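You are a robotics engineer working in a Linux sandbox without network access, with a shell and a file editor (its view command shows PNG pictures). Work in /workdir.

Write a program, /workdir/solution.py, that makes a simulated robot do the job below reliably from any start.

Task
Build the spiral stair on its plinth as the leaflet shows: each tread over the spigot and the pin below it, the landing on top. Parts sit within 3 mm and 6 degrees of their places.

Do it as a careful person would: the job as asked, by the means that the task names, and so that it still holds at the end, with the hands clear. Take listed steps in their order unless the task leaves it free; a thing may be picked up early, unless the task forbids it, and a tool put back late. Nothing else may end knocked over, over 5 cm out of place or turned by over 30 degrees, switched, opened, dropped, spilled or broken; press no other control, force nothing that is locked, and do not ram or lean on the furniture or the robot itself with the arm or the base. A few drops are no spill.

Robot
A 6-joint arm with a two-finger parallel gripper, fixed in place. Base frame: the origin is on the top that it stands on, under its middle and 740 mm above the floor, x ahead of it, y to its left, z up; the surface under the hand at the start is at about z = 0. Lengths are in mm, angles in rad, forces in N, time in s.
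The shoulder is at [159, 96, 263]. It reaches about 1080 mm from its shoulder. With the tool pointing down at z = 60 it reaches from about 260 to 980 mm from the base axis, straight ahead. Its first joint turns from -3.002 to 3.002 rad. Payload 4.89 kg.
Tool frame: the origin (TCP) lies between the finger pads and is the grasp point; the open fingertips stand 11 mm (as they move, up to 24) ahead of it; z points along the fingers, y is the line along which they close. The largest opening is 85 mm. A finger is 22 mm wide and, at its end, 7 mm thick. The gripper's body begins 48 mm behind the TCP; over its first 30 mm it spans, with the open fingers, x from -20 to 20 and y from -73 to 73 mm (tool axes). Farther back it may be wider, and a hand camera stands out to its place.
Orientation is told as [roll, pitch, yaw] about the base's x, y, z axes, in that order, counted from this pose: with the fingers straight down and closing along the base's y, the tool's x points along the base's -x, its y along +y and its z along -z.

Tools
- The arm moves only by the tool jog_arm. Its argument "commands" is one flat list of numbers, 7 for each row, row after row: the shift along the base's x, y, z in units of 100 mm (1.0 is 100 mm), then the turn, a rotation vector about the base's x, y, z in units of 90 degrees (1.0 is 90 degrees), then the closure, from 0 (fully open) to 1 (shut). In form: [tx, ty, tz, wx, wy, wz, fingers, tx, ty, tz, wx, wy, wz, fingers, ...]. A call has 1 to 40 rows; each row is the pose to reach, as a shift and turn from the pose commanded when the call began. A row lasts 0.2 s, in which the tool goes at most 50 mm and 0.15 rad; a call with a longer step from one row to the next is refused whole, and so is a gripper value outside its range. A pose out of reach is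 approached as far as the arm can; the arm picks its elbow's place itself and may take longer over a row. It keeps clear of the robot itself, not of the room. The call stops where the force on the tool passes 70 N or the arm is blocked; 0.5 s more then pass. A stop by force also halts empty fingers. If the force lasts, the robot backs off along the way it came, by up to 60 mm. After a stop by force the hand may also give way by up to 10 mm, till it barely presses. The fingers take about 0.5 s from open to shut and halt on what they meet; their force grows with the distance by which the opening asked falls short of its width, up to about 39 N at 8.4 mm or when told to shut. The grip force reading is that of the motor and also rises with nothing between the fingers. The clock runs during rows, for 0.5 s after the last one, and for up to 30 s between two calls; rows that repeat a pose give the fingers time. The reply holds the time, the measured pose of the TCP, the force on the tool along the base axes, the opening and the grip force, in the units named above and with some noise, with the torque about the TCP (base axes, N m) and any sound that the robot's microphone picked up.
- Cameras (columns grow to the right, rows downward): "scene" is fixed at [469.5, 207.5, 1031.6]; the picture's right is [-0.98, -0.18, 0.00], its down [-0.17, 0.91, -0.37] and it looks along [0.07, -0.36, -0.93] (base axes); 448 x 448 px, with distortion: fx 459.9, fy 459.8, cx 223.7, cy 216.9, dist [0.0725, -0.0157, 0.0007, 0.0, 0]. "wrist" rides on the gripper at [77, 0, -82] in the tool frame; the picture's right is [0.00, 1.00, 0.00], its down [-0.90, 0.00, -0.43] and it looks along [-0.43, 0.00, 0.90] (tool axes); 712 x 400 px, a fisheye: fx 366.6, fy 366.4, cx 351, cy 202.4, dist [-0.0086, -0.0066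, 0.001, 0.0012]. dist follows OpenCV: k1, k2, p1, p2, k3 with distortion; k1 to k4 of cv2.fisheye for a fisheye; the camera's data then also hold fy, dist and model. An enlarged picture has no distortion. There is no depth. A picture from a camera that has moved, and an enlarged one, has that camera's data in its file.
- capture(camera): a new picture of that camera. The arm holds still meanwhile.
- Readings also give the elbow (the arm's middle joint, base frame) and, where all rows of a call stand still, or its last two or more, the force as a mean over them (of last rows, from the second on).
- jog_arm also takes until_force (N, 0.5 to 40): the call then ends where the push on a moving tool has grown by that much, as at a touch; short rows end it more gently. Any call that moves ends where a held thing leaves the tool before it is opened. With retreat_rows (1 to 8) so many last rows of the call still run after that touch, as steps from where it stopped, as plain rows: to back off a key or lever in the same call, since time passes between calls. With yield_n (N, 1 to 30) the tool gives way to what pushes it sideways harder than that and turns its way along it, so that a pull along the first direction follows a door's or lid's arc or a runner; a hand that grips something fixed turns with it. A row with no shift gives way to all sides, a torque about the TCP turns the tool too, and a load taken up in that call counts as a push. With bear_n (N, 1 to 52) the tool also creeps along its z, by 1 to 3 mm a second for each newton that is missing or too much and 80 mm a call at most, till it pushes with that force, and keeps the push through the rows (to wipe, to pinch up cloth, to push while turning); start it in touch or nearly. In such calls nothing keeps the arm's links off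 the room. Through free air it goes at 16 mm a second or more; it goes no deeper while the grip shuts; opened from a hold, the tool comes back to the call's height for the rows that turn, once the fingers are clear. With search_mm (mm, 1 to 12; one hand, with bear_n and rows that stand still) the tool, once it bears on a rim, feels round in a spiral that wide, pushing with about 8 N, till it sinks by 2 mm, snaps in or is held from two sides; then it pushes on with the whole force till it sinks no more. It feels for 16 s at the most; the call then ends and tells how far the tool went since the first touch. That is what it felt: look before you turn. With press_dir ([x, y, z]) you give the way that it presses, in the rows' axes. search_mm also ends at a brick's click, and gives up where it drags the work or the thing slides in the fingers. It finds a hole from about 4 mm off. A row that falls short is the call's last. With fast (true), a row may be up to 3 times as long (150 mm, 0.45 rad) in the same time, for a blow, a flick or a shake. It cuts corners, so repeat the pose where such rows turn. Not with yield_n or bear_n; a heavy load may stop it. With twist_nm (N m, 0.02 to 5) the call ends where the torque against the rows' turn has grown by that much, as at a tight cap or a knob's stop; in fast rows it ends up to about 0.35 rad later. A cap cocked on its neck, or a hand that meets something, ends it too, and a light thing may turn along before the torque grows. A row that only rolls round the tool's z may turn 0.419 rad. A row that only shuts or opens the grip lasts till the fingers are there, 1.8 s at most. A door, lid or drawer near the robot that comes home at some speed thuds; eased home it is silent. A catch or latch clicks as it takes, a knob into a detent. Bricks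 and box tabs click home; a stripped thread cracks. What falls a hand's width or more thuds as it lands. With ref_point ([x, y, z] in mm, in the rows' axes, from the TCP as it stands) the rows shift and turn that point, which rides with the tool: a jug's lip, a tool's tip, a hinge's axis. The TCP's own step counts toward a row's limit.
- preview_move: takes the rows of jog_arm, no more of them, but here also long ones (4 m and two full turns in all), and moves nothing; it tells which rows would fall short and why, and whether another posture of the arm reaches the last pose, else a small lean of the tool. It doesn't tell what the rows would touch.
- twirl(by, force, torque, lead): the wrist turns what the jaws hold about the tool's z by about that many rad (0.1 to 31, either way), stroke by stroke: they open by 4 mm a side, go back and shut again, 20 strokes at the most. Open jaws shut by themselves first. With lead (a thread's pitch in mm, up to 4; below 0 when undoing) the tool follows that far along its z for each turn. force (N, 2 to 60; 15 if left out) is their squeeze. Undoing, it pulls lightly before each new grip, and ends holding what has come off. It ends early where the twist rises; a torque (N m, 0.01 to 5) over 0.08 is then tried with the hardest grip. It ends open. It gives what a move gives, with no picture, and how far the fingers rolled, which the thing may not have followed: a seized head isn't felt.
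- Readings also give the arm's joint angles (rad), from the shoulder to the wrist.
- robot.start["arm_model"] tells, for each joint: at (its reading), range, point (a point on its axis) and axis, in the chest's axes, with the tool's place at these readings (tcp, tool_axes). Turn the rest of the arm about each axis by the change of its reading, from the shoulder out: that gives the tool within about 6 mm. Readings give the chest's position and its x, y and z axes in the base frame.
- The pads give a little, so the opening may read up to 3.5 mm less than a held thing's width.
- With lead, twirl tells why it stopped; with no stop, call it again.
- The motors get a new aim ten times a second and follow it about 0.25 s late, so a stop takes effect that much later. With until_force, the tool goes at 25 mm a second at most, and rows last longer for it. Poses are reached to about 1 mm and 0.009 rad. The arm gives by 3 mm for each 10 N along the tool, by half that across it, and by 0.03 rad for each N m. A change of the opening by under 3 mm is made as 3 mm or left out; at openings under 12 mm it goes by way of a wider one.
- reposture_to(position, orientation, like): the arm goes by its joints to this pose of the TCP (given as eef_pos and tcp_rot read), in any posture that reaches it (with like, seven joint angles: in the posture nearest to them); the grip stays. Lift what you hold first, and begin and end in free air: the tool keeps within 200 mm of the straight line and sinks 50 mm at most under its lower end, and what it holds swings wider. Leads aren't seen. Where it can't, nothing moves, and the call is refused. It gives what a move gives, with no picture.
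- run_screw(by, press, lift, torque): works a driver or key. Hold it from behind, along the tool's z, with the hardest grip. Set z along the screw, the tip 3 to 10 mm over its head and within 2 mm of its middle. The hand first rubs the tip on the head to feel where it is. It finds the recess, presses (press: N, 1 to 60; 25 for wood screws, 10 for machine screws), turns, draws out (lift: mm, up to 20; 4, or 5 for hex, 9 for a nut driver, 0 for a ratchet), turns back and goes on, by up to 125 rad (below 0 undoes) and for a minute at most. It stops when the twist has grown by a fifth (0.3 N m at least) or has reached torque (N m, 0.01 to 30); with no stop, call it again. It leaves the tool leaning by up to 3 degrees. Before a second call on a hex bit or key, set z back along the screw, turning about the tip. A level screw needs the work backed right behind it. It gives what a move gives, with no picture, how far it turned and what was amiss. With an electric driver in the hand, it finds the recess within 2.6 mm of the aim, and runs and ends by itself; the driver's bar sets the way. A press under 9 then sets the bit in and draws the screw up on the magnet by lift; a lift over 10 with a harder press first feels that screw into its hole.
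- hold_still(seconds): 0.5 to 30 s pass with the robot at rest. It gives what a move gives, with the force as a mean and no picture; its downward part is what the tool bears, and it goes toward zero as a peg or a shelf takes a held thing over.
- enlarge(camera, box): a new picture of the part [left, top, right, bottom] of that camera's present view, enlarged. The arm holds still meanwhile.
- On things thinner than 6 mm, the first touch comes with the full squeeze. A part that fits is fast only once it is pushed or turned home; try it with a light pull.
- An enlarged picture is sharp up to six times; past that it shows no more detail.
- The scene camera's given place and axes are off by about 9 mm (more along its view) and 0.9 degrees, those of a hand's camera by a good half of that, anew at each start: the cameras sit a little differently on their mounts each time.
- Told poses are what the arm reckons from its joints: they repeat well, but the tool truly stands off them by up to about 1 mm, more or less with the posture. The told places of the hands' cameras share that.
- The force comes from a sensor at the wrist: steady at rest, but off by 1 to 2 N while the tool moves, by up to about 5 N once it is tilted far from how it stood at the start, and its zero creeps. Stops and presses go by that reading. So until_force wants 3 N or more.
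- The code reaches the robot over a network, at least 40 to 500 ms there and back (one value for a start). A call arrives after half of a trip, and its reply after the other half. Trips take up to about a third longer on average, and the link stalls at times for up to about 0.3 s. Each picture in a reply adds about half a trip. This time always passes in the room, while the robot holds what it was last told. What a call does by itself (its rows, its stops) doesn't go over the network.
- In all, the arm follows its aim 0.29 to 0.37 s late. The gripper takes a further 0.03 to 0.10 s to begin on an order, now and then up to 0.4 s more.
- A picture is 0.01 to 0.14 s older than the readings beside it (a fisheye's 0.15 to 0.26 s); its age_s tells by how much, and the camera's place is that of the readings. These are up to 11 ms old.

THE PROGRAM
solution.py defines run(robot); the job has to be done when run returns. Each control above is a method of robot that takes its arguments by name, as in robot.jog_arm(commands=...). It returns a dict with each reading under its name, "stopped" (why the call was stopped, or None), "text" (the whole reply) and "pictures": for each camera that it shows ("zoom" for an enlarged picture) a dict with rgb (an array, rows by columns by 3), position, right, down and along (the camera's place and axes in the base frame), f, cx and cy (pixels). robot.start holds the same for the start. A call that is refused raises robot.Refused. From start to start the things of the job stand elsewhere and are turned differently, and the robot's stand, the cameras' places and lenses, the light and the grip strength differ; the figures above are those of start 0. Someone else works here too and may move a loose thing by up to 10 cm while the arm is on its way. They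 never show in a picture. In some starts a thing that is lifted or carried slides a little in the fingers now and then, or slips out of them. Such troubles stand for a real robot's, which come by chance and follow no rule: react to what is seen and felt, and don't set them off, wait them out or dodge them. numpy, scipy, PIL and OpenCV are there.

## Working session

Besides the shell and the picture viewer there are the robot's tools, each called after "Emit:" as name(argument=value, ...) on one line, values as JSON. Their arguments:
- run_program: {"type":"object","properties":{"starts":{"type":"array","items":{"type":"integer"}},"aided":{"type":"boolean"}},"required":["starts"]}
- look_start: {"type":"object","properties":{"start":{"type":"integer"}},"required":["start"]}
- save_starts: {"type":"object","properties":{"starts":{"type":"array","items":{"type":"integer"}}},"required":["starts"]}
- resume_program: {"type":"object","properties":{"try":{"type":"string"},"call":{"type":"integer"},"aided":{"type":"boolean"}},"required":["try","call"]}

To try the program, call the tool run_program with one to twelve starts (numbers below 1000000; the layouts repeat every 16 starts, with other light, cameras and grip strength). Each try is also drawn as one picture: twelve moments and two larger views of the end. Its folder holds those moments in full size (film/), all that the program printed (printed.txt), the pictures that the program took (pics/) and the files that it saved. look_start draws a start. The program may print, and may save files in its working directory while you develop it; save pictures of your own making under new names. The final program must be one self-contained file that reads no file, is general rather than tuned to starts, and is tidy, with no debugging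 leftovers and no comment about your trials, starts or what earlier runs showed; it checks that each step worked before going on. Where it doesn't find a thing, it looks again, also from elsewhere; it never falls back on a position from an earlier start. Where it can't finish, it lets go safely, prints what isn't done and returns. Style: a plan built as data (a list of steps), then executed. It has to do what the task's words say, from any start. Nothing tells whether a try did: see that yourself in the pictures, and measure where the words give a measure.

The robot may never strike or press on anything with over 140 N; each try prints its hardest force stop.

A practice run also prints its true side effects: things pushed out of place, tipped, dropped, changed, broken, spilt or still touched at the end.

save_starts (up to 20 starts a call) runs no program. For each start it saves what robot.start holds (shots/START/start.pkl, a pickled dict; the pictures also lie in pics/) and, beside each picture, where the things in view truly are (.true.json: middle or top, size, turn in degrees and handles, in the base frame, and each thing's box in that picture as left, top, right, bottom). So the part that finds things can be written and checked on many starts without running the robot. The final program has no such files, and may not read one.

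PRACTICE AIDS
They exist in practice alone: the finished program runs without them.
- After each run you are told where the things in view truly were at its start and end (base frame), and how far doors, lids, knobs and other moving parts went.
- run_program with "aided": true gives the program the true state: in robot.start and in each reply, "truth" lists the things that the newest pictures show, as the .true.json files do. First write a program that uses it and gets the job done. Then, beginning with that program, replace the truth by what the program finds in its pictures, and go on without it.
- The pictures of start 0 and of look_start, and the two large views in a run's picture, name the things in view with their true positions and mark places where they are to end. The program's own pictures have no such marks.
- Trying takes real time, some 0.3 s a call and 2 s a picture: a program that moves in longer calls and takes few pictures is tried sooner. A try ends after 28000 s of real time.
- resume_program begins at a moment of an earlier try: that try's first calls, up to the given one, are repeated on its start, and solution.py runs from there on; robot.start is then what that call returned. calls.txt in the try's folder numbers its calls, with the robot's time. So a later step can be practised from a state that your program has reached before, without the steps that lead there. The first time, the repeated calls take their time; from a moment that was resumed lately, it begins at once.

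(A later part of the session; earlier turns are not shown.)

```bash
cd /workdir && cat src/p0_head.py src/p1_geometry.py src/p2_kit.py
```

```text
"""Builds the model spiral stair: five treads and the landing, each over the spigot and the pin below it.

Things are found by colour, then measured by fitting their shapes to the edges in enlarged pictures.
Lengths are in mm and angles in rad; a pose is a 4 x 4 matrix, in the base frame unless said otherwise.
"""
import copy
from functools import lru_cache
from itertools import combinations, islice, product

import cv2
import numpy as np
from numpy.linalg import norm
from scipy.optimize import least_squares
from scipy.spatial import ConvexHull
from scipy.spatial.transform import Rotation
# ---------------------------------------------------------------- poses

UP = np.array([0.0, 0.0, 1.0])
FINGERS_DOWN = np.diag([-1.0, 1.0, -1.0])


def pose(rotation=None, position=(0.0, 0.0, 0.0)):
    matrix = np.eye(4)
    if rotation is not None:
        matrix[:3, :3] = rotation
    matrix[:3, 3] = position
    return matrix


def turn(vector):
    return cv2.Rodrigues(np.asarray(vector, float))[0]


def turn_vector(rotation):
    return Rotation.from_matrix(rotation).as_rotvec()


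def about_z(angle):
    return turn(UP * angle)


def inverse(matrix):
    return pose(matrix[:3, :3].T, -matrix[:3, :3].T @ matrix[:3, 3])


def apply(matrix, points):
    return np.asarray(points, float) @ matrix[:3, :3].T + matrix[:3, 3]


def shifted(matrix, offset):
    return pose(matrix[:3, :3], matrix[:3, 3] + offset)


def nudged(matrix, change):
    """The pose shifted by change[:3] and turned about its own origin by change[3:]."""
    return pose(turn(change[3:]) @ matrix[:3, :3], matrix[:3, 3] + change[:3])


def heading(matrix):
    return np.arctan2(matrix[1, 0], matrix[0, 0])


def lean(matrix):
    return np.arccos(np.clip(matrix[2, 2], -1.0, 1.0))


def difference(first, second):
    """Distance and angle between two poses."""
    return norm(first[:3, 3] - second[:3, 3]), norm(turn_vector(first[:3, :3] @ second[:3, :3].T))


def unit(vectors):
    return vectors / np.maximum(norm(vectors, axis=-1, keepdims=True), 1e-9)


def wrap(angle):
    return (angle + np.pi) % (2 * np.pi) - np.pi


def polar(radius, angle, height=0.0):
    radius, angle, height = np.broadcast_arrays(radius, angle, height)
    return np.stack([radius * np.cos(angle), radius * np.sin(angle), height], -1)


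def box_corners(xs, ys, zs):
    return np.array([[x, y, z] for x in xs for y in ys for z in zs], float)


# ---------------------------------------------------------------- shapes

class Shape:
    """A rigid thing as a set of convex solids, with the edges that a camera may see of it."""

    def __init__(self, name):
        self.name = name
        self.solids = []                     # bounding planes, and centre and radius of a ball around
        self.wire = np.zeros((0, 3))         # points along the solids' edges
        self.creases = np.zeros((0, 6))      # point, direction
        self.flanks = np.zeros((0, 5))       # point on an upright axis, radius, slope

    def add_wire(self, points):
        wire = np.vstack([self.wire, points])
        self.wire = wire[np.unique((wire / 3).round(), axis=0, return_index=True)[1]]
        self.low, self.high = wire.min(0), wire.max(0)
        self.middle = (self.low + self.high) / 2
        self.radius = norm(wire - self.middle, axis=1).max()
        return self

    def solid(self, corners):
        hull, centre = ConvexHull(corners), corners.mean(0)
        self.solids.append((np.unique(hull.equations.round(5), axis=0), centre, norm(corners - centre, axis=1).max()))
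        pairs = {tuple(sorted(pair)) for face in hull.simplices for pair in combinations(face, 2)}
        return self.add_wire(np.vstack([corners] + [
            np.linspace(corners[a], corners[b], int(norm(corners[a] - corners[b]) / 4) + 2) for a, b in pairs]))

    def join(self, other, place):
        """Adds another shape, which stands upright at the pose."""
        rotation, back = place[:3, :3], inverse(place)
        self.solids += [(planes @ back, apply(place, centre), radius) for planes, centre, radius in other.solids]
        creases = np.c_[apply(place, other.creases[:, :3]), other.creases[:, 3:] @ rotation.T]
        self.creases = np.vstack([self.creases, creases])
        self.flanks = np.vstack([self.flanks, np.c_[apply(place, other.flanks[:, :3]), other.flanks[:, 3:]]])
        return self.add_wire(apply(place, other.wire))

    def crease(self, start, end, spacing=2.0):
        count = max(1, round(norm(end - start) / spacing))
        points = start + np.outer((np.arange(count) + 0.5) / count, end - start)
        self.creases = np.vstack([self.creases, np.c_[points, np.tile(unit(end - start), (count, 1))]])
        return self

    def slab(self, outline, low, high, spacing=2.0):
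        for level in (low, high):
            for start, end in zip(outline, np.roll(outline, -1, 0)):
                self.crease(start + UP * level, end + UP * level, spacing)
        return self.solid(np.vstack([outline + UP * low, outline + UP * high]))

    def turned(self, centre, profile, rims=(), spacing=1.5):
        """A turned piece from its (radius, height) profile; rims lists the profile's sharp corners."""
        around = np.linspace(0, 2 * np.pi, 16, endpoint=False)
        for (r0, z0), (r1, z1) in zip(profile, profile[1:]):
            count = max(1, round((z1 - z0) / spacing))
            part = (np.arange(count) + 0.5) / count
            axis = centre + np.outer(z0 + part * (z1 - z0), UP)
            slope = np.full(count, (r1 - r0) / (z1 - z0))
            self.flanks = np.vstack([self.flanks, np.c_[axis, r0 + part * (r1 - r0), slope]])
        for radius, height in (profile[i] for i in rims):
            angles = np.linspace(0, 2 * np.pi, max(10, round(2 * np.pi * radius / spacing)), endpoint=False)
            ring = np.c_[centre + polar(radius, angles, height), polar(1.0, angles + np.pi / 2)]
            self.creases = np.vstack([self.creases, ring])
        return self.solid(np.vstack([centre + polar(r, around, z) for r, z in profile]))

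    def edges(self, eye):
        """Points and directions of the creases and of the outlines as seen from the eye."""
        axis, radius, slope = self.flanks[:, :3], self.flanks[:, 3], self.flanks[:, 4]
        sight = eye - axis
        cosine = (radius + slope * sight[:, 2]) / np.maximum(norm(sight[:, :2], axis=1), 1e-6)
        found = [self.creases]
        for side in (-1, 1):
            angle = np.arctan2(sight[:, 1], sight[:, 0]) + side * np.arccos(np.clip(cosine, -1, 1))
            outline = np.c_[axis + polar(radius, angle), unit(polar(slope, angle, 1.0))]
            found.append(outline[abs(cosine) < 0.95])
        found = np.vstack(found)
        return found[:, :3], found[:, 3:]

    def hides(self, points, eye, margin):
        """Which points lie behind or inside the shape, grown by the margin."""
        hidden = np.zeros(len(points), bool)
        sights = unit(points - eye)
        for planes, centre, radius in self.solids:
            aside = norm(centre - eye) ** 2 - (sights @ (centre - eye)) ** 2
            near = ~hidden & (aside < (radius + 2) ** 2)
            start = points[near] @ planes[:, :3].T + planes[:, 3] - margin
            rate = (eye - points[near]) @ planes[:, :3].T + 1e-9
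            enter = np.where(rate < 0, -start / rate, 0.0).max(1, initial=0.0)
            leave = np.where(rate > 0, -start / rate, 1.0).min(1, initial=1.0)
            hidden[near] = enter < leave
        return hidden

    def holds(self, points, margin):
        """Whether any of the points lies in the shape, grown by the margin."""
        points = points[((points > self.low - margin - 1) & (points < self.high + margin + 1)).all(1)]
        return len(points) > 0 and any(((points @ planes[:, :3].T + planes[:, 3]).max(1) < margin).any()
                                       for planes, _, _ in self.solids)


def clash(first, first_place, second, second_place, margin):
    """Whether two shapes come nearer to each other than the margin."""
    between = inverse(first_place) @ second_place
    if norm(apply(between, second.middle) - first.middle) > first.radius + second.radius + margin:
        return False
    return first.holds(apply(between, second.wire), margin) or second.holds(apply(inverse(between), first.wire), margin)
# ---------------------------------------------------------------- the kit and the hand

RISE = 24.0                                  # height of a hub
PIN_RADIUS = 72.0                            # pins and feet stand this far from the stair's axis
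STEP_ANGLE = np.radians(45.0)                # from a tread's foot to its pin
PLINTH_TOP = 22.0
PLINTH_PIN_ANGLE = np.radians(-2.5)
SPIGOT_HEIGHT = 12.0
BOARD_TOP = 8.0                              # the parts are laid out on boards, or lie beside them
AXIS = np.zeros(3)


def add_spigot_and_pin(shape, level, pin_angle):
    shape.turned(AXIS, [(5.9, level), (5.9, level + 8.7), (3.8, level + SPIGOT_HEIGHT)], (0, 2), 1.2)
    return shape.turned(polar(PIN_RADIUS, pin_angle), [(2.9, level), (2.9, level + 5.2), (1.2, level + 7.8)], (0, 2), 1.0)


def stair_part(name, last_angle, balusters):
    """Hub, plate, foot and balusters. The origin is under the hub; angles are in degrees here."""
    shape = Shape(name).turned(AXIS, [(14.85, 0.0), (14.85, RISE)], (0, 1))
    rim = polar(86.0, np.radians(np.linspace(-29.0, last_angle, 9)))
    shape.face = np.vstack([polar(13.3, np.radians(-58.3)), rim, polar(13.3, np.radians(last_angle + 29.3))])
    shape.slab(shape.face, 18.0, 23.7)
    shape.turned(polar(PIN_RADIUS, -STEP_ANGLE / 2), [(6.7, 0.0), (6.7, 18.0)], (0,))
    for post in polar(PIN_RADIUS, np.radians(balusters)):
        shape.turned(post, [(2.3, 23.7), (2.3, 68.0)], (0,))
        shape.turned(post, [(2.3, 68.0), (3.6, 71.0), (2.0, 75.0)], (2,), 1.0)
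    return shape


def make_tread():
    return add_spigot_and_pin(stair_part("tread", 29.0, [-22.5]), RISE, STEP_ANGLE / 2)


def make_landing():
    shape = stair_part("landing", 64.0, [-22.5, 17.75, 58.0])
    shape.turned(AXIS, [(6.8, RISE), (6.8, 68.2), (3.8, 72.0)], (0,))
    shape.turned(AXIS, [(3.8, 72.0), (7.5, 79.2), (3.1, 87.0)], (2,))
    rail = polar(PIN_RADIUS, np.radians(np.linspace(-22.5, 58.0, 5)), 66.0)
    for ends in zip(rail, rail[1:]):
        shape.solid(np.vstack([end + box_corners((-2, 2), (-2, 2), (-2, 2)) for end in ends]))
    return shape


def make_plinth():
    shape = Shape("plinth")
    shape.face = polar(88.9 * np.sqrt(2), np.radians([45, 135, 225, 315]))
    shape.slab(shape.face, 7.8, PLINTH_TOP - 0.8, 4.0).solid(box_corners((-88, 88), (-88, 88), (0, 7)))
    shape.turned(polar(PIN_RADIUS, PLINTH_PIN_ANGLE), [(8.2, PLINTH_TOP - 1), (8.2, PLINTH_TOP + 0.1)], (1,), 0.7)
    return add_spigot_and_pin(shape, PLINTH_TOP, PLINTH_PIN_ANGLE)


TREAD, LANDING, PLINTH = make_tread(), make_landing(), make_plinth()
# The leaflet stands on a sloping card; its origin is the middle of the lower edge, with x pointing backward.
LEAFLET_SLOPE = np.array([193.0, 0.0, 265.0])
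LEAFLET = Shape("leaflet").solid(np.vstack([box_corners((0, 193), (-210, 210), (0,)),
                                            box_corners((193,), (-210, 210), (265,))]))
WALL_BEHIND_LEAFLET = 200.0                  # from the leaflet's lower edge
STAND = (Shape("robot's stand").solid(box_corners((-110, 138), (-238, 110), (68, 100)))
         .solid(box_corners((-95, 5), (-230, -140), (100, 600))).turned(np.array([60.0, 0, 0]), [(76, 100), (62, 340)]))
WRIST = Shape("wrist").solid(box_corners((-145, 50), (-190, 45), (-50, 50)))


def seat(level):
    """The place of the stair's part number `level`, from 0, in the plinth's axes."""
    return pose(about_z(PLINTH_PIN_ANGLE + (level + 0.5) * STEP_ANGLE), UP * (PLINTH_TOP + level * RISE))


def fingertip(opening):
    """How far the fingertips stand ahead of the TCP."""
    return np.interp(opening, [0, 17, 34, 51, 68, 85], [24.0, 24.5, 23.5, 21.0, 17.0, 11.0])


@lru_cache(maxsize=None)
def finger_shape(opening):
    """Pads, fingers and their links, in tool axes."""
    shape, inner, tip = Shape("fingers"), opening / 2, fingertip(opening)
    outer = 62 + opening / 8
    pieces = [(11, [(inner, tip), (inner + 7, tip), (inner + 8, tip - 38), (inner, tip - 38)]),
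              (14, [(inner + 3, tip - 20), (inner + 12, tip - 20), (inner + 28, tip - 46), (inner + 3, tip - 50)]),
              (20, [(inner + 2, tip - 40), (inner + 28, tip - 46), (outer, -58), (outer, -80), (10, -80), (10, -60)])]
    for side, (half_width, outline) in product((-1, 1), pieces):
        shape.solid(np.array([[x, side * y, z] for x in (-half_width, half_width) for y, z in outline], float))
    return shape


@lru_cache(maxsize=None)
def hand_shape(opening):
    """The gripper with its camera and the arm's last link, in tool axes."""
    shape = Shape("hand").join(finger_shape(opening), np.eye(4))
    shape.solid(box_corners((-20, 20), (-40, 40), (-80, -48)))
    shape.solid(box_corners((-58, 60), (-18, 18), (-130, -84)))
    shape.solid(box_corners((60, 100), (-14, 14), (-115, -77)))
    return shape.turned(AXIS, [(52, -300), (52, -190), (39, -76)])
```

```bash
cd /workdir && cat src/p3_pictures.py src/p4_arm.py
```

```text
# ---------------------------------------------------------------- pictures

class View:
    """A picture with its camera. `told` is the camera's pose as reported, `camera` the corrected one."""

    def __init__(self, picture, correction=np.eye(4)):
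        self.rgb = np.asarray(picture["rgb"])
        axes = np.column_stack([picture["right"], picture["down"], picture["along"]])
        self.told = pose(Rotation.from_matrix(axes).as_matrix(), picture["position"])
        self.camera = self.told @ correction
        self.focal = float(picture["f"])
        self.centre = np.array([picture["cx"], picture["cy"]], float)
        self.lens = picture.get("model")
        self.distortion = picture.get("dist")
        self.blockers = []                   # (shape, pose) of things that stand in the way
        self._gradients = {}

    def pixels(self, local):
        """Pixels of points given in the camera's own axes."""
        if self.lens == "fisheye":
            radius = np.maximum(norm(local[..., :2], axis=-1, keepdims=True), 1e-9)
            angle = np.arctan2(radius, local[..., 2:])
            bend = np.polyval([*self.distortion[3::-1], 1.0], np.minimum(angle, 1.3) ** 2)
            return self.centre + self.focal * local[..., :2] * angle * bend / radius
        flat = local[..., :2] / np.maximum(local[..., 2:], 1.0)
        if self.lens == "radial":
            square = np.minimum((flat ** 2).sum(-1, keepdims=True), 1.0)
            flat = flat * (1 + self.distortion[0] * square + self.distortion[1] * square ** 2)
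        return self.centre + self.focal * flat

    def project(self, points):
        return self.pixels(apply(inverse(self.camera), points))

    def frames(self, pixels, border=4):
        return ((pixels > border) & (pixels < np.array(self.rgb.shape[1::-1]) - 1 - border)).all(-1)

    def shows(self, points):
        seen = self.frames(self.project(points))
        for shape, place in self.blockers:
            back = inverse(place)
            seen[seen] = ~shape.hides(apply(back, points[seen]), apply(back, self.camera[:3, 3]), 1.0)
        return seen

    def gradients(self, blur):
        """Gradients of brightness and of two colour ratios, alike in light and shade."""
        if blur not in self._gradients:
            logs = np.log(cv2.GaussianBlur(self.rgb.astype(np.float32), (0, 0), blur) + 14.0)
            mixed = cv2.transform(logs, np.array([[0.33, 0.33, 0.33], [2.0, -2.0, 0.0], [0.0, 1.5, -1.5]]))
            self._gradients[blur] = [cv2.Sobel(mixed, cv2.CV_32F, *way, scale=blur / 8) for way in ((1, 0), (0, 1))]
        return self._gradients[blur]

    def visible_edges(self, shape, place):
        """The shape's visible edge points (own axes), their pixels and the edges' normals there."""
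        eye = apply(inverse(place), self.camera[:3, 3])
        points, directions = shape.edges(eye)
        seen = self.shows(apply(place, points))
        seen[seen] = ~shape.hides(points[seen], eye, -0.15)
        points, directions = points[seen], directions[seen]
        pixels = self.project(apply(place, points))
        along = unit(self.project(apply(place, points + 0.1 * directions)) - pixels)
        return points, pixels, along[:, ::-1] * [1, -1]

    def match(self, shape, place, reach):
        """Pairs each visible edge point with the likeliest edge in the picture within `reach` pixels."""
        points, pixels, normals = self.visible_edges(shape, place)
        if not len(points):
            return points, pixels, normals, np.zeros(0)
        blur = 1.0 if reach < 10 else 1.8
        offsets = np.arange(-np.ceil(reach) - 1, np.ceil(reach) + 2)
        spots = pixels[:, None] + offsets[:, None] * normals[:, None]
        by_x, by_y = (sample(image, spots) for image in self.gradients(blur))
        nx, ny = normals.T[:, :, None, None]
        across, along = norm(by_x * nx + by_y * ny, axis=2), norm(by_y * nx - by_x * ny, axis=2)
        before, here, after = across[:, :-2], across[:, 1:-1], across[:, 2:]
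        strength = np.maximum(here - 2.0 * along[:, 1:-1] - 0.012, 0.0) * (here >= before) * (here > after)
        quality = strength / (strength + 0.03)
        best = (quality * np.exp(-0.7 * (offsets[1:-1] / reach) ** 2)).argmax(1)
        at = np.arange(len(points)), best
        fine = 0.5 * (after[at] - before[at]) / np.maximum(2 * here[at] - before[at] - after[at], 1e-6)
        found = pixels + (offsets[1:-1][best] + np.clip(fine, -0.5, 0.5))[:, None] * normals
        return points, found, normals, quality[at]

    def support(self, shape, place):
        """The share of the shape's visible edges that the picture bears out, and their number."""
        quality = self.match(shape, place, 1.0)[3]
        return (np.minimum(quality / 0.3, 1.0).mean() if len(quality) else 0.0), len(quality)


def sample(image, spots):
    return cv2.remap(image, np.clip(spots, -9999, 9999).astype(np.float32), None, cv2.INTER_LINEAR)


def fit_edges(layout, spread, reaches):
    """Least-squares fit of a few numbers to the edges in some views.

    layout(numbers) gives (view, shape, pose) triples; `spread` is how far from zero each number is expected.
    """
    spread = np.asarray(spread, float)
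    numbers = np.zeros(len(spread))
    for reach in reaches:
        matches = [view.match(shape, place, reach) for view, shape, place in layout(numbers * spread)]
        quality = np.concatenate([match[3] for match in matches])

        def misses(trial):
            return np.concatenate([((view.project(apply(place, points)) - found) * normals).sum(1)
                                   for (view, _, place), (points, found, normals, _)
                                   in zip(layout(trial * spread), matches)])

        miss = misses(numbers)
        slopes = np.column_stack([(misses(numbers + step) - miss) * 100 for step in np.eye(len(spread)) / 100])
        change = np.zeros(len(spread))
        for scale in np.maximum(reach * np.array([0.6, 0.4, 0.3, 0.2, 0.2]), 0.6):
            weights = quality / (1 + ((miss + slopes @ change) / scale) ** 2) ** 2 / (3 * scale) ** 2
            change = -np.linalg.solve(slopes.T * weights @ slopes + np.eye(len(spread)),
                                      slopes.T @ (weights * miss) + numbers)
        numbers += change
    return numbers * spread


def refine(view, shape, place, spread=(5, 5, 5, 0.1, 0.1, 0.1), reach=4.0):
    """The pose near `place` that fits the picture best; its edges may start up to `reach` mm off."""
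    per_mm = view.focal / norm(apply(place, shape.middle) - view.camera[:3, 3])
    reaches = np.geomspace(max(reach * per_mm, 3.0), 2.0, 7)
    return nudged(place, fit_edges(lambda change: [(view, shape, nudged(place, change))], spread, reaches))


def search(view, shape, places, span):
    """Slides the shape's edges over the picture by up to `span` mm, from each pose. Best poses first."""
    distance = apply(inverse(view.camera) @ places[0], shape.middle)[2]
    cell = max(1, round(1.5 * view.focal / distance))
    steps = int(span * view.focal / distance / cell) + 1
    by_x, by_y = view.gradients(1.8)
    xx, xy, yy = (by_x ** 2).sum(2), (by_x * by_y).sum(2), (by_y ** 2).sum(2)
    across = [np.sqrt(abs(xx * c * c + 2 * xy * c * s + yy * s * s))
              for c, s, _ in polar(1.0, np.arange(12) * np.pi / 12).tolist()]
    responses = []
    for way in range(12):
        strength = np.maximum(across[way] - 1.5 * across[way - 6] - 0.015, 0.0)
        pooled = cv2.dilate(strength / (strength + 0.06), np.ones((cell + 1 | 1,) * 2))[::cell, ::cell]
        responses.append(np.pad(cv2.GaussianBlur(pooled, (0, 0), 0.8), steps + 1))
    windows = np.lib.stride_tricks.sliding_window_view(np.array(responses), (2 * steps + 1,) * 2, (1, 2))
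    results = []
    for place in places:
        _, pixels, normals = view.visible_edges(shape, place)
        ways = np.round(np.arctan2(normals[:, 1], normals[:, 0]) * 12 / np.pi).astype(int) % 12
        columns, rows = np.round(pixels / cell).astype(int).T + 1
        scores = windows[ways, rows, columns].sum(0) / (len(pixels) + 60)
        shift = (np.array(np.unravel_index(scores.argmax(), scores.shape))[::-1] - steps) * cell
        middle = apply(place, shape.middle)
        sight = middle + view.camera[:3, :2] @ shift * distance / view.focal - view.camera[:3, 3]
        level = np.clip((middle[2] - view.camera[2, 3]) / min(sight[2], -1.0), 0.85, 1.15)
        results.append((scores.max(), shifted(place, view.camera[:3, 3] + level * sight - middle)))
    return [place for _, place in sorted(results, key=lambda result: -result[0])]


def locate(view, shape, places, span, tries=3, spread=(5, 5, 5, 0.1, 0.1, 0.1)):
    """The best fitting pose from the given guesses, and the share of its edges that the picture bears out."""
    best = places[0], 0.0
    for place in search(view, shape, places, span)[:tries]:
        for _ in range(2):
            place = refine(view, shape, place, spread)
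            share, count = view.support(shape, place)
            if count >= 60 and share > best[1]:
                best = place, share
            if not 0.3 < share < 0.8:
                break
        if best[1] >= 0.8:
            break
    return best


def spun(shape, place, angles):
    """The pose turned about the vertical through the shape's middle by each of the angles."""
    middle = apply(place, shape.middle)
    return [pose(about_z(angle), middle) @ shifted(place, -middle) for angle in angles]


def sightings(view, shape, count):
    """Upright poses at which a patch of wood colour has the shape's outline, with scores, best first."""
    cell, size = 5.0, 460
    ground = np.dstack([*np.meshgrid(*[(np.arange(size) - size / 2) * cell] * 2), np.full((size, size), 26.0)])
    pixels = view.project(ground)
    logs = np.log(cv2.GaussianBlur(view.rgb.astype(np.float32), (0, 0), 0.7) + 6.0)
    warmth = sample(logs @ np.float32([1.0, -1.0, 0.0] if shape is PLINTH else [1.0, -0.5, -0.5]), pixels)
    framed = view.frames(pixels, 1).astype(np.float32)
    half = int(shape.radius / cell) + 5
    middle = shape.middle * [1, 1, 0]
    angles = np.radians(np.arange(0, 90, 5) if shape is PLINTH else np.arange(0, 360, 12))
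    scores = []
    for angle in angles:
        inside = np.zeros((2 * half + 1,) * 2, np.float32)
        for outline in (shape.face, polar(15.0, np.arange(12) * np.pi / 6)):
            corners = ((outline - middle) @ about_z(angle).T)[:, :2] / cell * 0.95 + half
            cv2.fillPoly(inside, [np.round(corners * 16).astype(np.int32)], 1.0, shift=4)
        means, variance, seen = [], 0.004, 1.0
        for area in (inside, cv2.dilate(inside, np.ones((7, 7))) - inside):
            share, first, second = (cv2.filter2D(framed * warmth ** power, -1, area / area.sum()) for power in range(3))
            share = np.maximum(share, 0.05)
            means.append(first / share)
            variance, seen = variance + abs(second / share - means[-1] ** 2), seen * share
        scores.append((means[0] - means[1]) / np.sqrt(variance) * seen)
    best, which = np.max(scores, 0), np.argmax(scores, 0)
    found = []
    for _ in range(count):
        row, column = np.unravel_index(best.argmax(), best.shape)
        rotation = about_z(angles[which[row, column]])
        height = 0.0 if shape is PLINTH else BOARD_TOP / 2
        found.append((best[row, column], pose(rotation, [*ground[row, column, :2], height] - rotation @ middle)))
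        cv2.circle(best, (int(column), int(row)), 12, 0.0, -1)
    return found


def leaflet_pose(views, plinth):
    """The pose near the plinth at which the leaflet's outline best parts white from what is darker."""
    ups, sides = np.linspace(0.08, 0.92, 6), np.linspace(-185, 185, 8)

    def outline(inset):
        spots = [(up, side * (210 - inset)) for up in ups for side in (-1, 1)]
        spots += [(up, side) for up in (inset / 328, 1 - inset / 328) for side in sides]
        return np.array([up * LEAFLET_SLOPE + [0, side, 0] for up, side in spots])

    whites = [np.log(cv2.medianBlur(np.ascontiguousarray(view.rgb.min(2)), 3) + np.float32(8)) for view in views]
    offsets = box_corners(np.arange(50, 340, 10), np.arange(-204, 205, 12), (0,))[:, None]
    best = -np.inf, None
    for angle in np.radians(np.arange(0, 360, 3)):
        facing, scores = pose(about_z(angle), plinth[:3, 3]), 0.0
        for view, white in zip(views, whites):
            inside, outside = (view.project(apply(facing, offsets + outline(inset))) for inset in (13, -13))
            contrast = np.clip(sample(white, inside) - sample(white, outside) - 0.25, -0.3, 0.5)
            scores = scores + (contrast * view.frames(inside, 1) * view.frames(outside, 1)).sum(1)
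        if scores.max() > best[0]:
            best = scores.max(), facing @ pose(None, offsets[scores.argmax(), 0])
    return best[1]
# ---------------------------------------------------------------- the arm

FULL_OPENING = 85.0
SPIN_LIMIT = 2.97                            # of the last joint
ELBOW_SPAN = (158.0, 808.0)                  # usable distances from the shoulder to the forearm's end


class Setback(Exception):
    """A step did not work as meant."""


class Arm:
    """Moves the tool through poses, and knows which of them the arm reaches in its elbow-up posture."""

    def __init__(self, robot):
        self.robot = robot
        self.read(robot.start)
        self.commanded = self.tool
        self.opening = float(np.clip(self.width, 0.0, FULL_OPENING))
        model = robot.start["arm_model"]
        points, axes = np.array(model["point"]), np.array(model["axis"])
        flat = points - np.outer(points @ axes[1], axes[1])
        wrist = points[5] + axes[5] * ((points[6] - points[5]) @ axes[5])
        self.shoulder = points[0] + robot.start["chest position"]
        self.upper_arm, self.forearm = norm(flat[3] - flat[1]), norm(flat[4] - flat[3])
        self.side_offset = (points[5] - points[0]) @ axes[1]
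        self.wrist_link, self.hand_length = norm(wrist - points[5]), norm(model["tcp"] - wrist)

    def read(self, reply):
        self.tool = pose(Rotation.from_euler("xyz", reply["tcp_rot"]).as_matrix() @ FINGERS_DOWN, reply["eef_pos"])
        self.width = reply["grip_width"]

    def wrist(self, position, pointing):
        """The wrist's centre, with x along the last link but one and y along the elbow's axis."""
        centre = position - self.hand_length * pointing
        x, y, _ = centre - self.shoulder
        side = polar(1.0, np.arctan2(y, x) - np.arcsin(min(1.0, self.side_offset / np.hypot(x, y))) + np.pi / 2)
        link = unit(np.cross(pointing, side))
        return pose(np.column_stack([link, side, np.cross(link, side)]), centre)

    def spin(self, tool):
        """The last joint's angle at a pose of the tool."""
        link = self.wrist(tool[:3, 3], tool[:3, 2])[:3, 0]
        return np.arctan2(link @ tool[:3, 1], -link @ tool[:3, 0])

    def tool_at(self, position, pointing, spin):
        link = self.wrist(position, pointing)[:3, 0]
        return pose(np.column_stack([-link, np.cross(link, pointing), pointing]) @ about_z(spin), position)

    def reaches(self, tool):
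        wrist = self.wrist(tool[:3, 3], tool[:3, 2])
        link, side = wrist[:3, 0], wrist[:3, 1]
        ahead = np.cross(side, UP)
        end = wrist[:3, 3] - self.wrist_link * link - self.shoulder
        span = np.hypot(end @ ahead, end[2])
        if not ELBOW_SPAN[0] < span < ELBOW_SPAN[1] or end @ ahead < 30 or abs(side @ tool[:3, 2]) > 0.93:
            return False
        bend = np.arccos((span ** 2 + self.forearm ** 2 - self.upper_arm ** 2) / (2 * span * self.forearm))
        pitch = np.arctan2(end @ ahead, end[2]) + bend + np.arctan2(link[2], link @ ahead)
        return 0.3 < pitch < 4.3 and abs(np.arctan2(ahead[1], ahead[0])) < 2.9 and abs(self.spin(tool)) < SPIN_LIMIT

    def swing(self, start, end, step):
        """Poses along a straight way on which the last joint turns evenly, so never through its end."""
        first, last = self.spin(start), self.spin(end)
        count = int(norm(end[:3, 3] - start[:3, 3]) / step) + 1
        while True:
            path = [self.tool_at((1 - t) * start[:3, 3] + t * end[:3, 3], unit((1 - t) * start[:3, 2] + t * end[:3, 2]),
                                 (1 - t) * first + t * last) for t in np.arange(count + 1) / count]
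            widest = max(difference(a, b)[1] for a, b in zip(path, path[1:]))
            if widest < 0.135 or count > 150:
                return path[1:]
            count = min(int(count * widest / 0.13) + 1, 151)

    def rows(self, path):
        rows = []
        for tool in path:
            rotation = turn_vector(tool[:3, :3] @ self.commanded[:3, :3].T)
            rows += [*(tool - self.commanded)[:3, 3] / 100, *rotation / (np.pi / 2), 1 - self.opening / FULL_OPENING]
        return [float(number) for number in rows]

    def allows(self, path):
        """Asks the robot whether it can follow the path."""
        picked = path[::-1][::len(path) // 39 + 1][::-1]
        try:
            return "fall short" not in self.robot.preview_move(commands=self.rows(picked))["text"]
        except self.robot.Refused:
            return False

    def follow(self, path, **options):
        """Moves through the poses and lets the arm settle. Returns why it stopped early, if it did."""
        path = path + [path[-1]] * (0 if options else 1)
        for first in range(0, len(path), 40):
            piece = path[first:first + 40]
            reply = self.robot.jog_arm(commands=self.rows(piece), **options)
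            self.read(reply)
            distance, angle = difference(self.tool, piece[-1])
            if reply["stopped"] or "out of reach" in reply["text"] or distance > 4 or angle > 0.03:
                self.commanded = self.tool
                return reply["stopped"] or "the arm fell short"
            self.commanded = piece[-1]
        return None

    def move(self, path, **options):
        reason = self.follow(path, **options)
        if reason:
            raise Setback(reason)

    def slide(self, goal, step=20.0, **options):
        """Goes straight from the commanded pose to the goal."""
        return self.follow(line(self.commanded, goal, step), **options)

    def trim(self, goal):
        """Brings the measured pose, rather than the commanded one, close to the goal."""
        for _ in range(3):
            distance, angle = difference(self.tool, goal)
            if distance < 0.35 and angle < 0.004:
                break
            self.move(line(self.commanded, goal @ inverse(self.tool) @ self.commanded, 5.0))

    def set_opening(self, opening):
        self.opening = opening
        self.follow([self.commanded] * 2)


def line(start, end, step):
    """Poses along the straight way and the shortest turn, without the first."""
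    change = np.r_[end[:3, 3] - start[:3, 3], turn_vector(end[:3, :3] @ start[:3, :3].T)]
    count = int(max(norm(change[:3]) / step, norm(change[3:]) / 0.1)) + 1
    return [nudged(start, change * (k + 1) / count) for k in range(count)]
```

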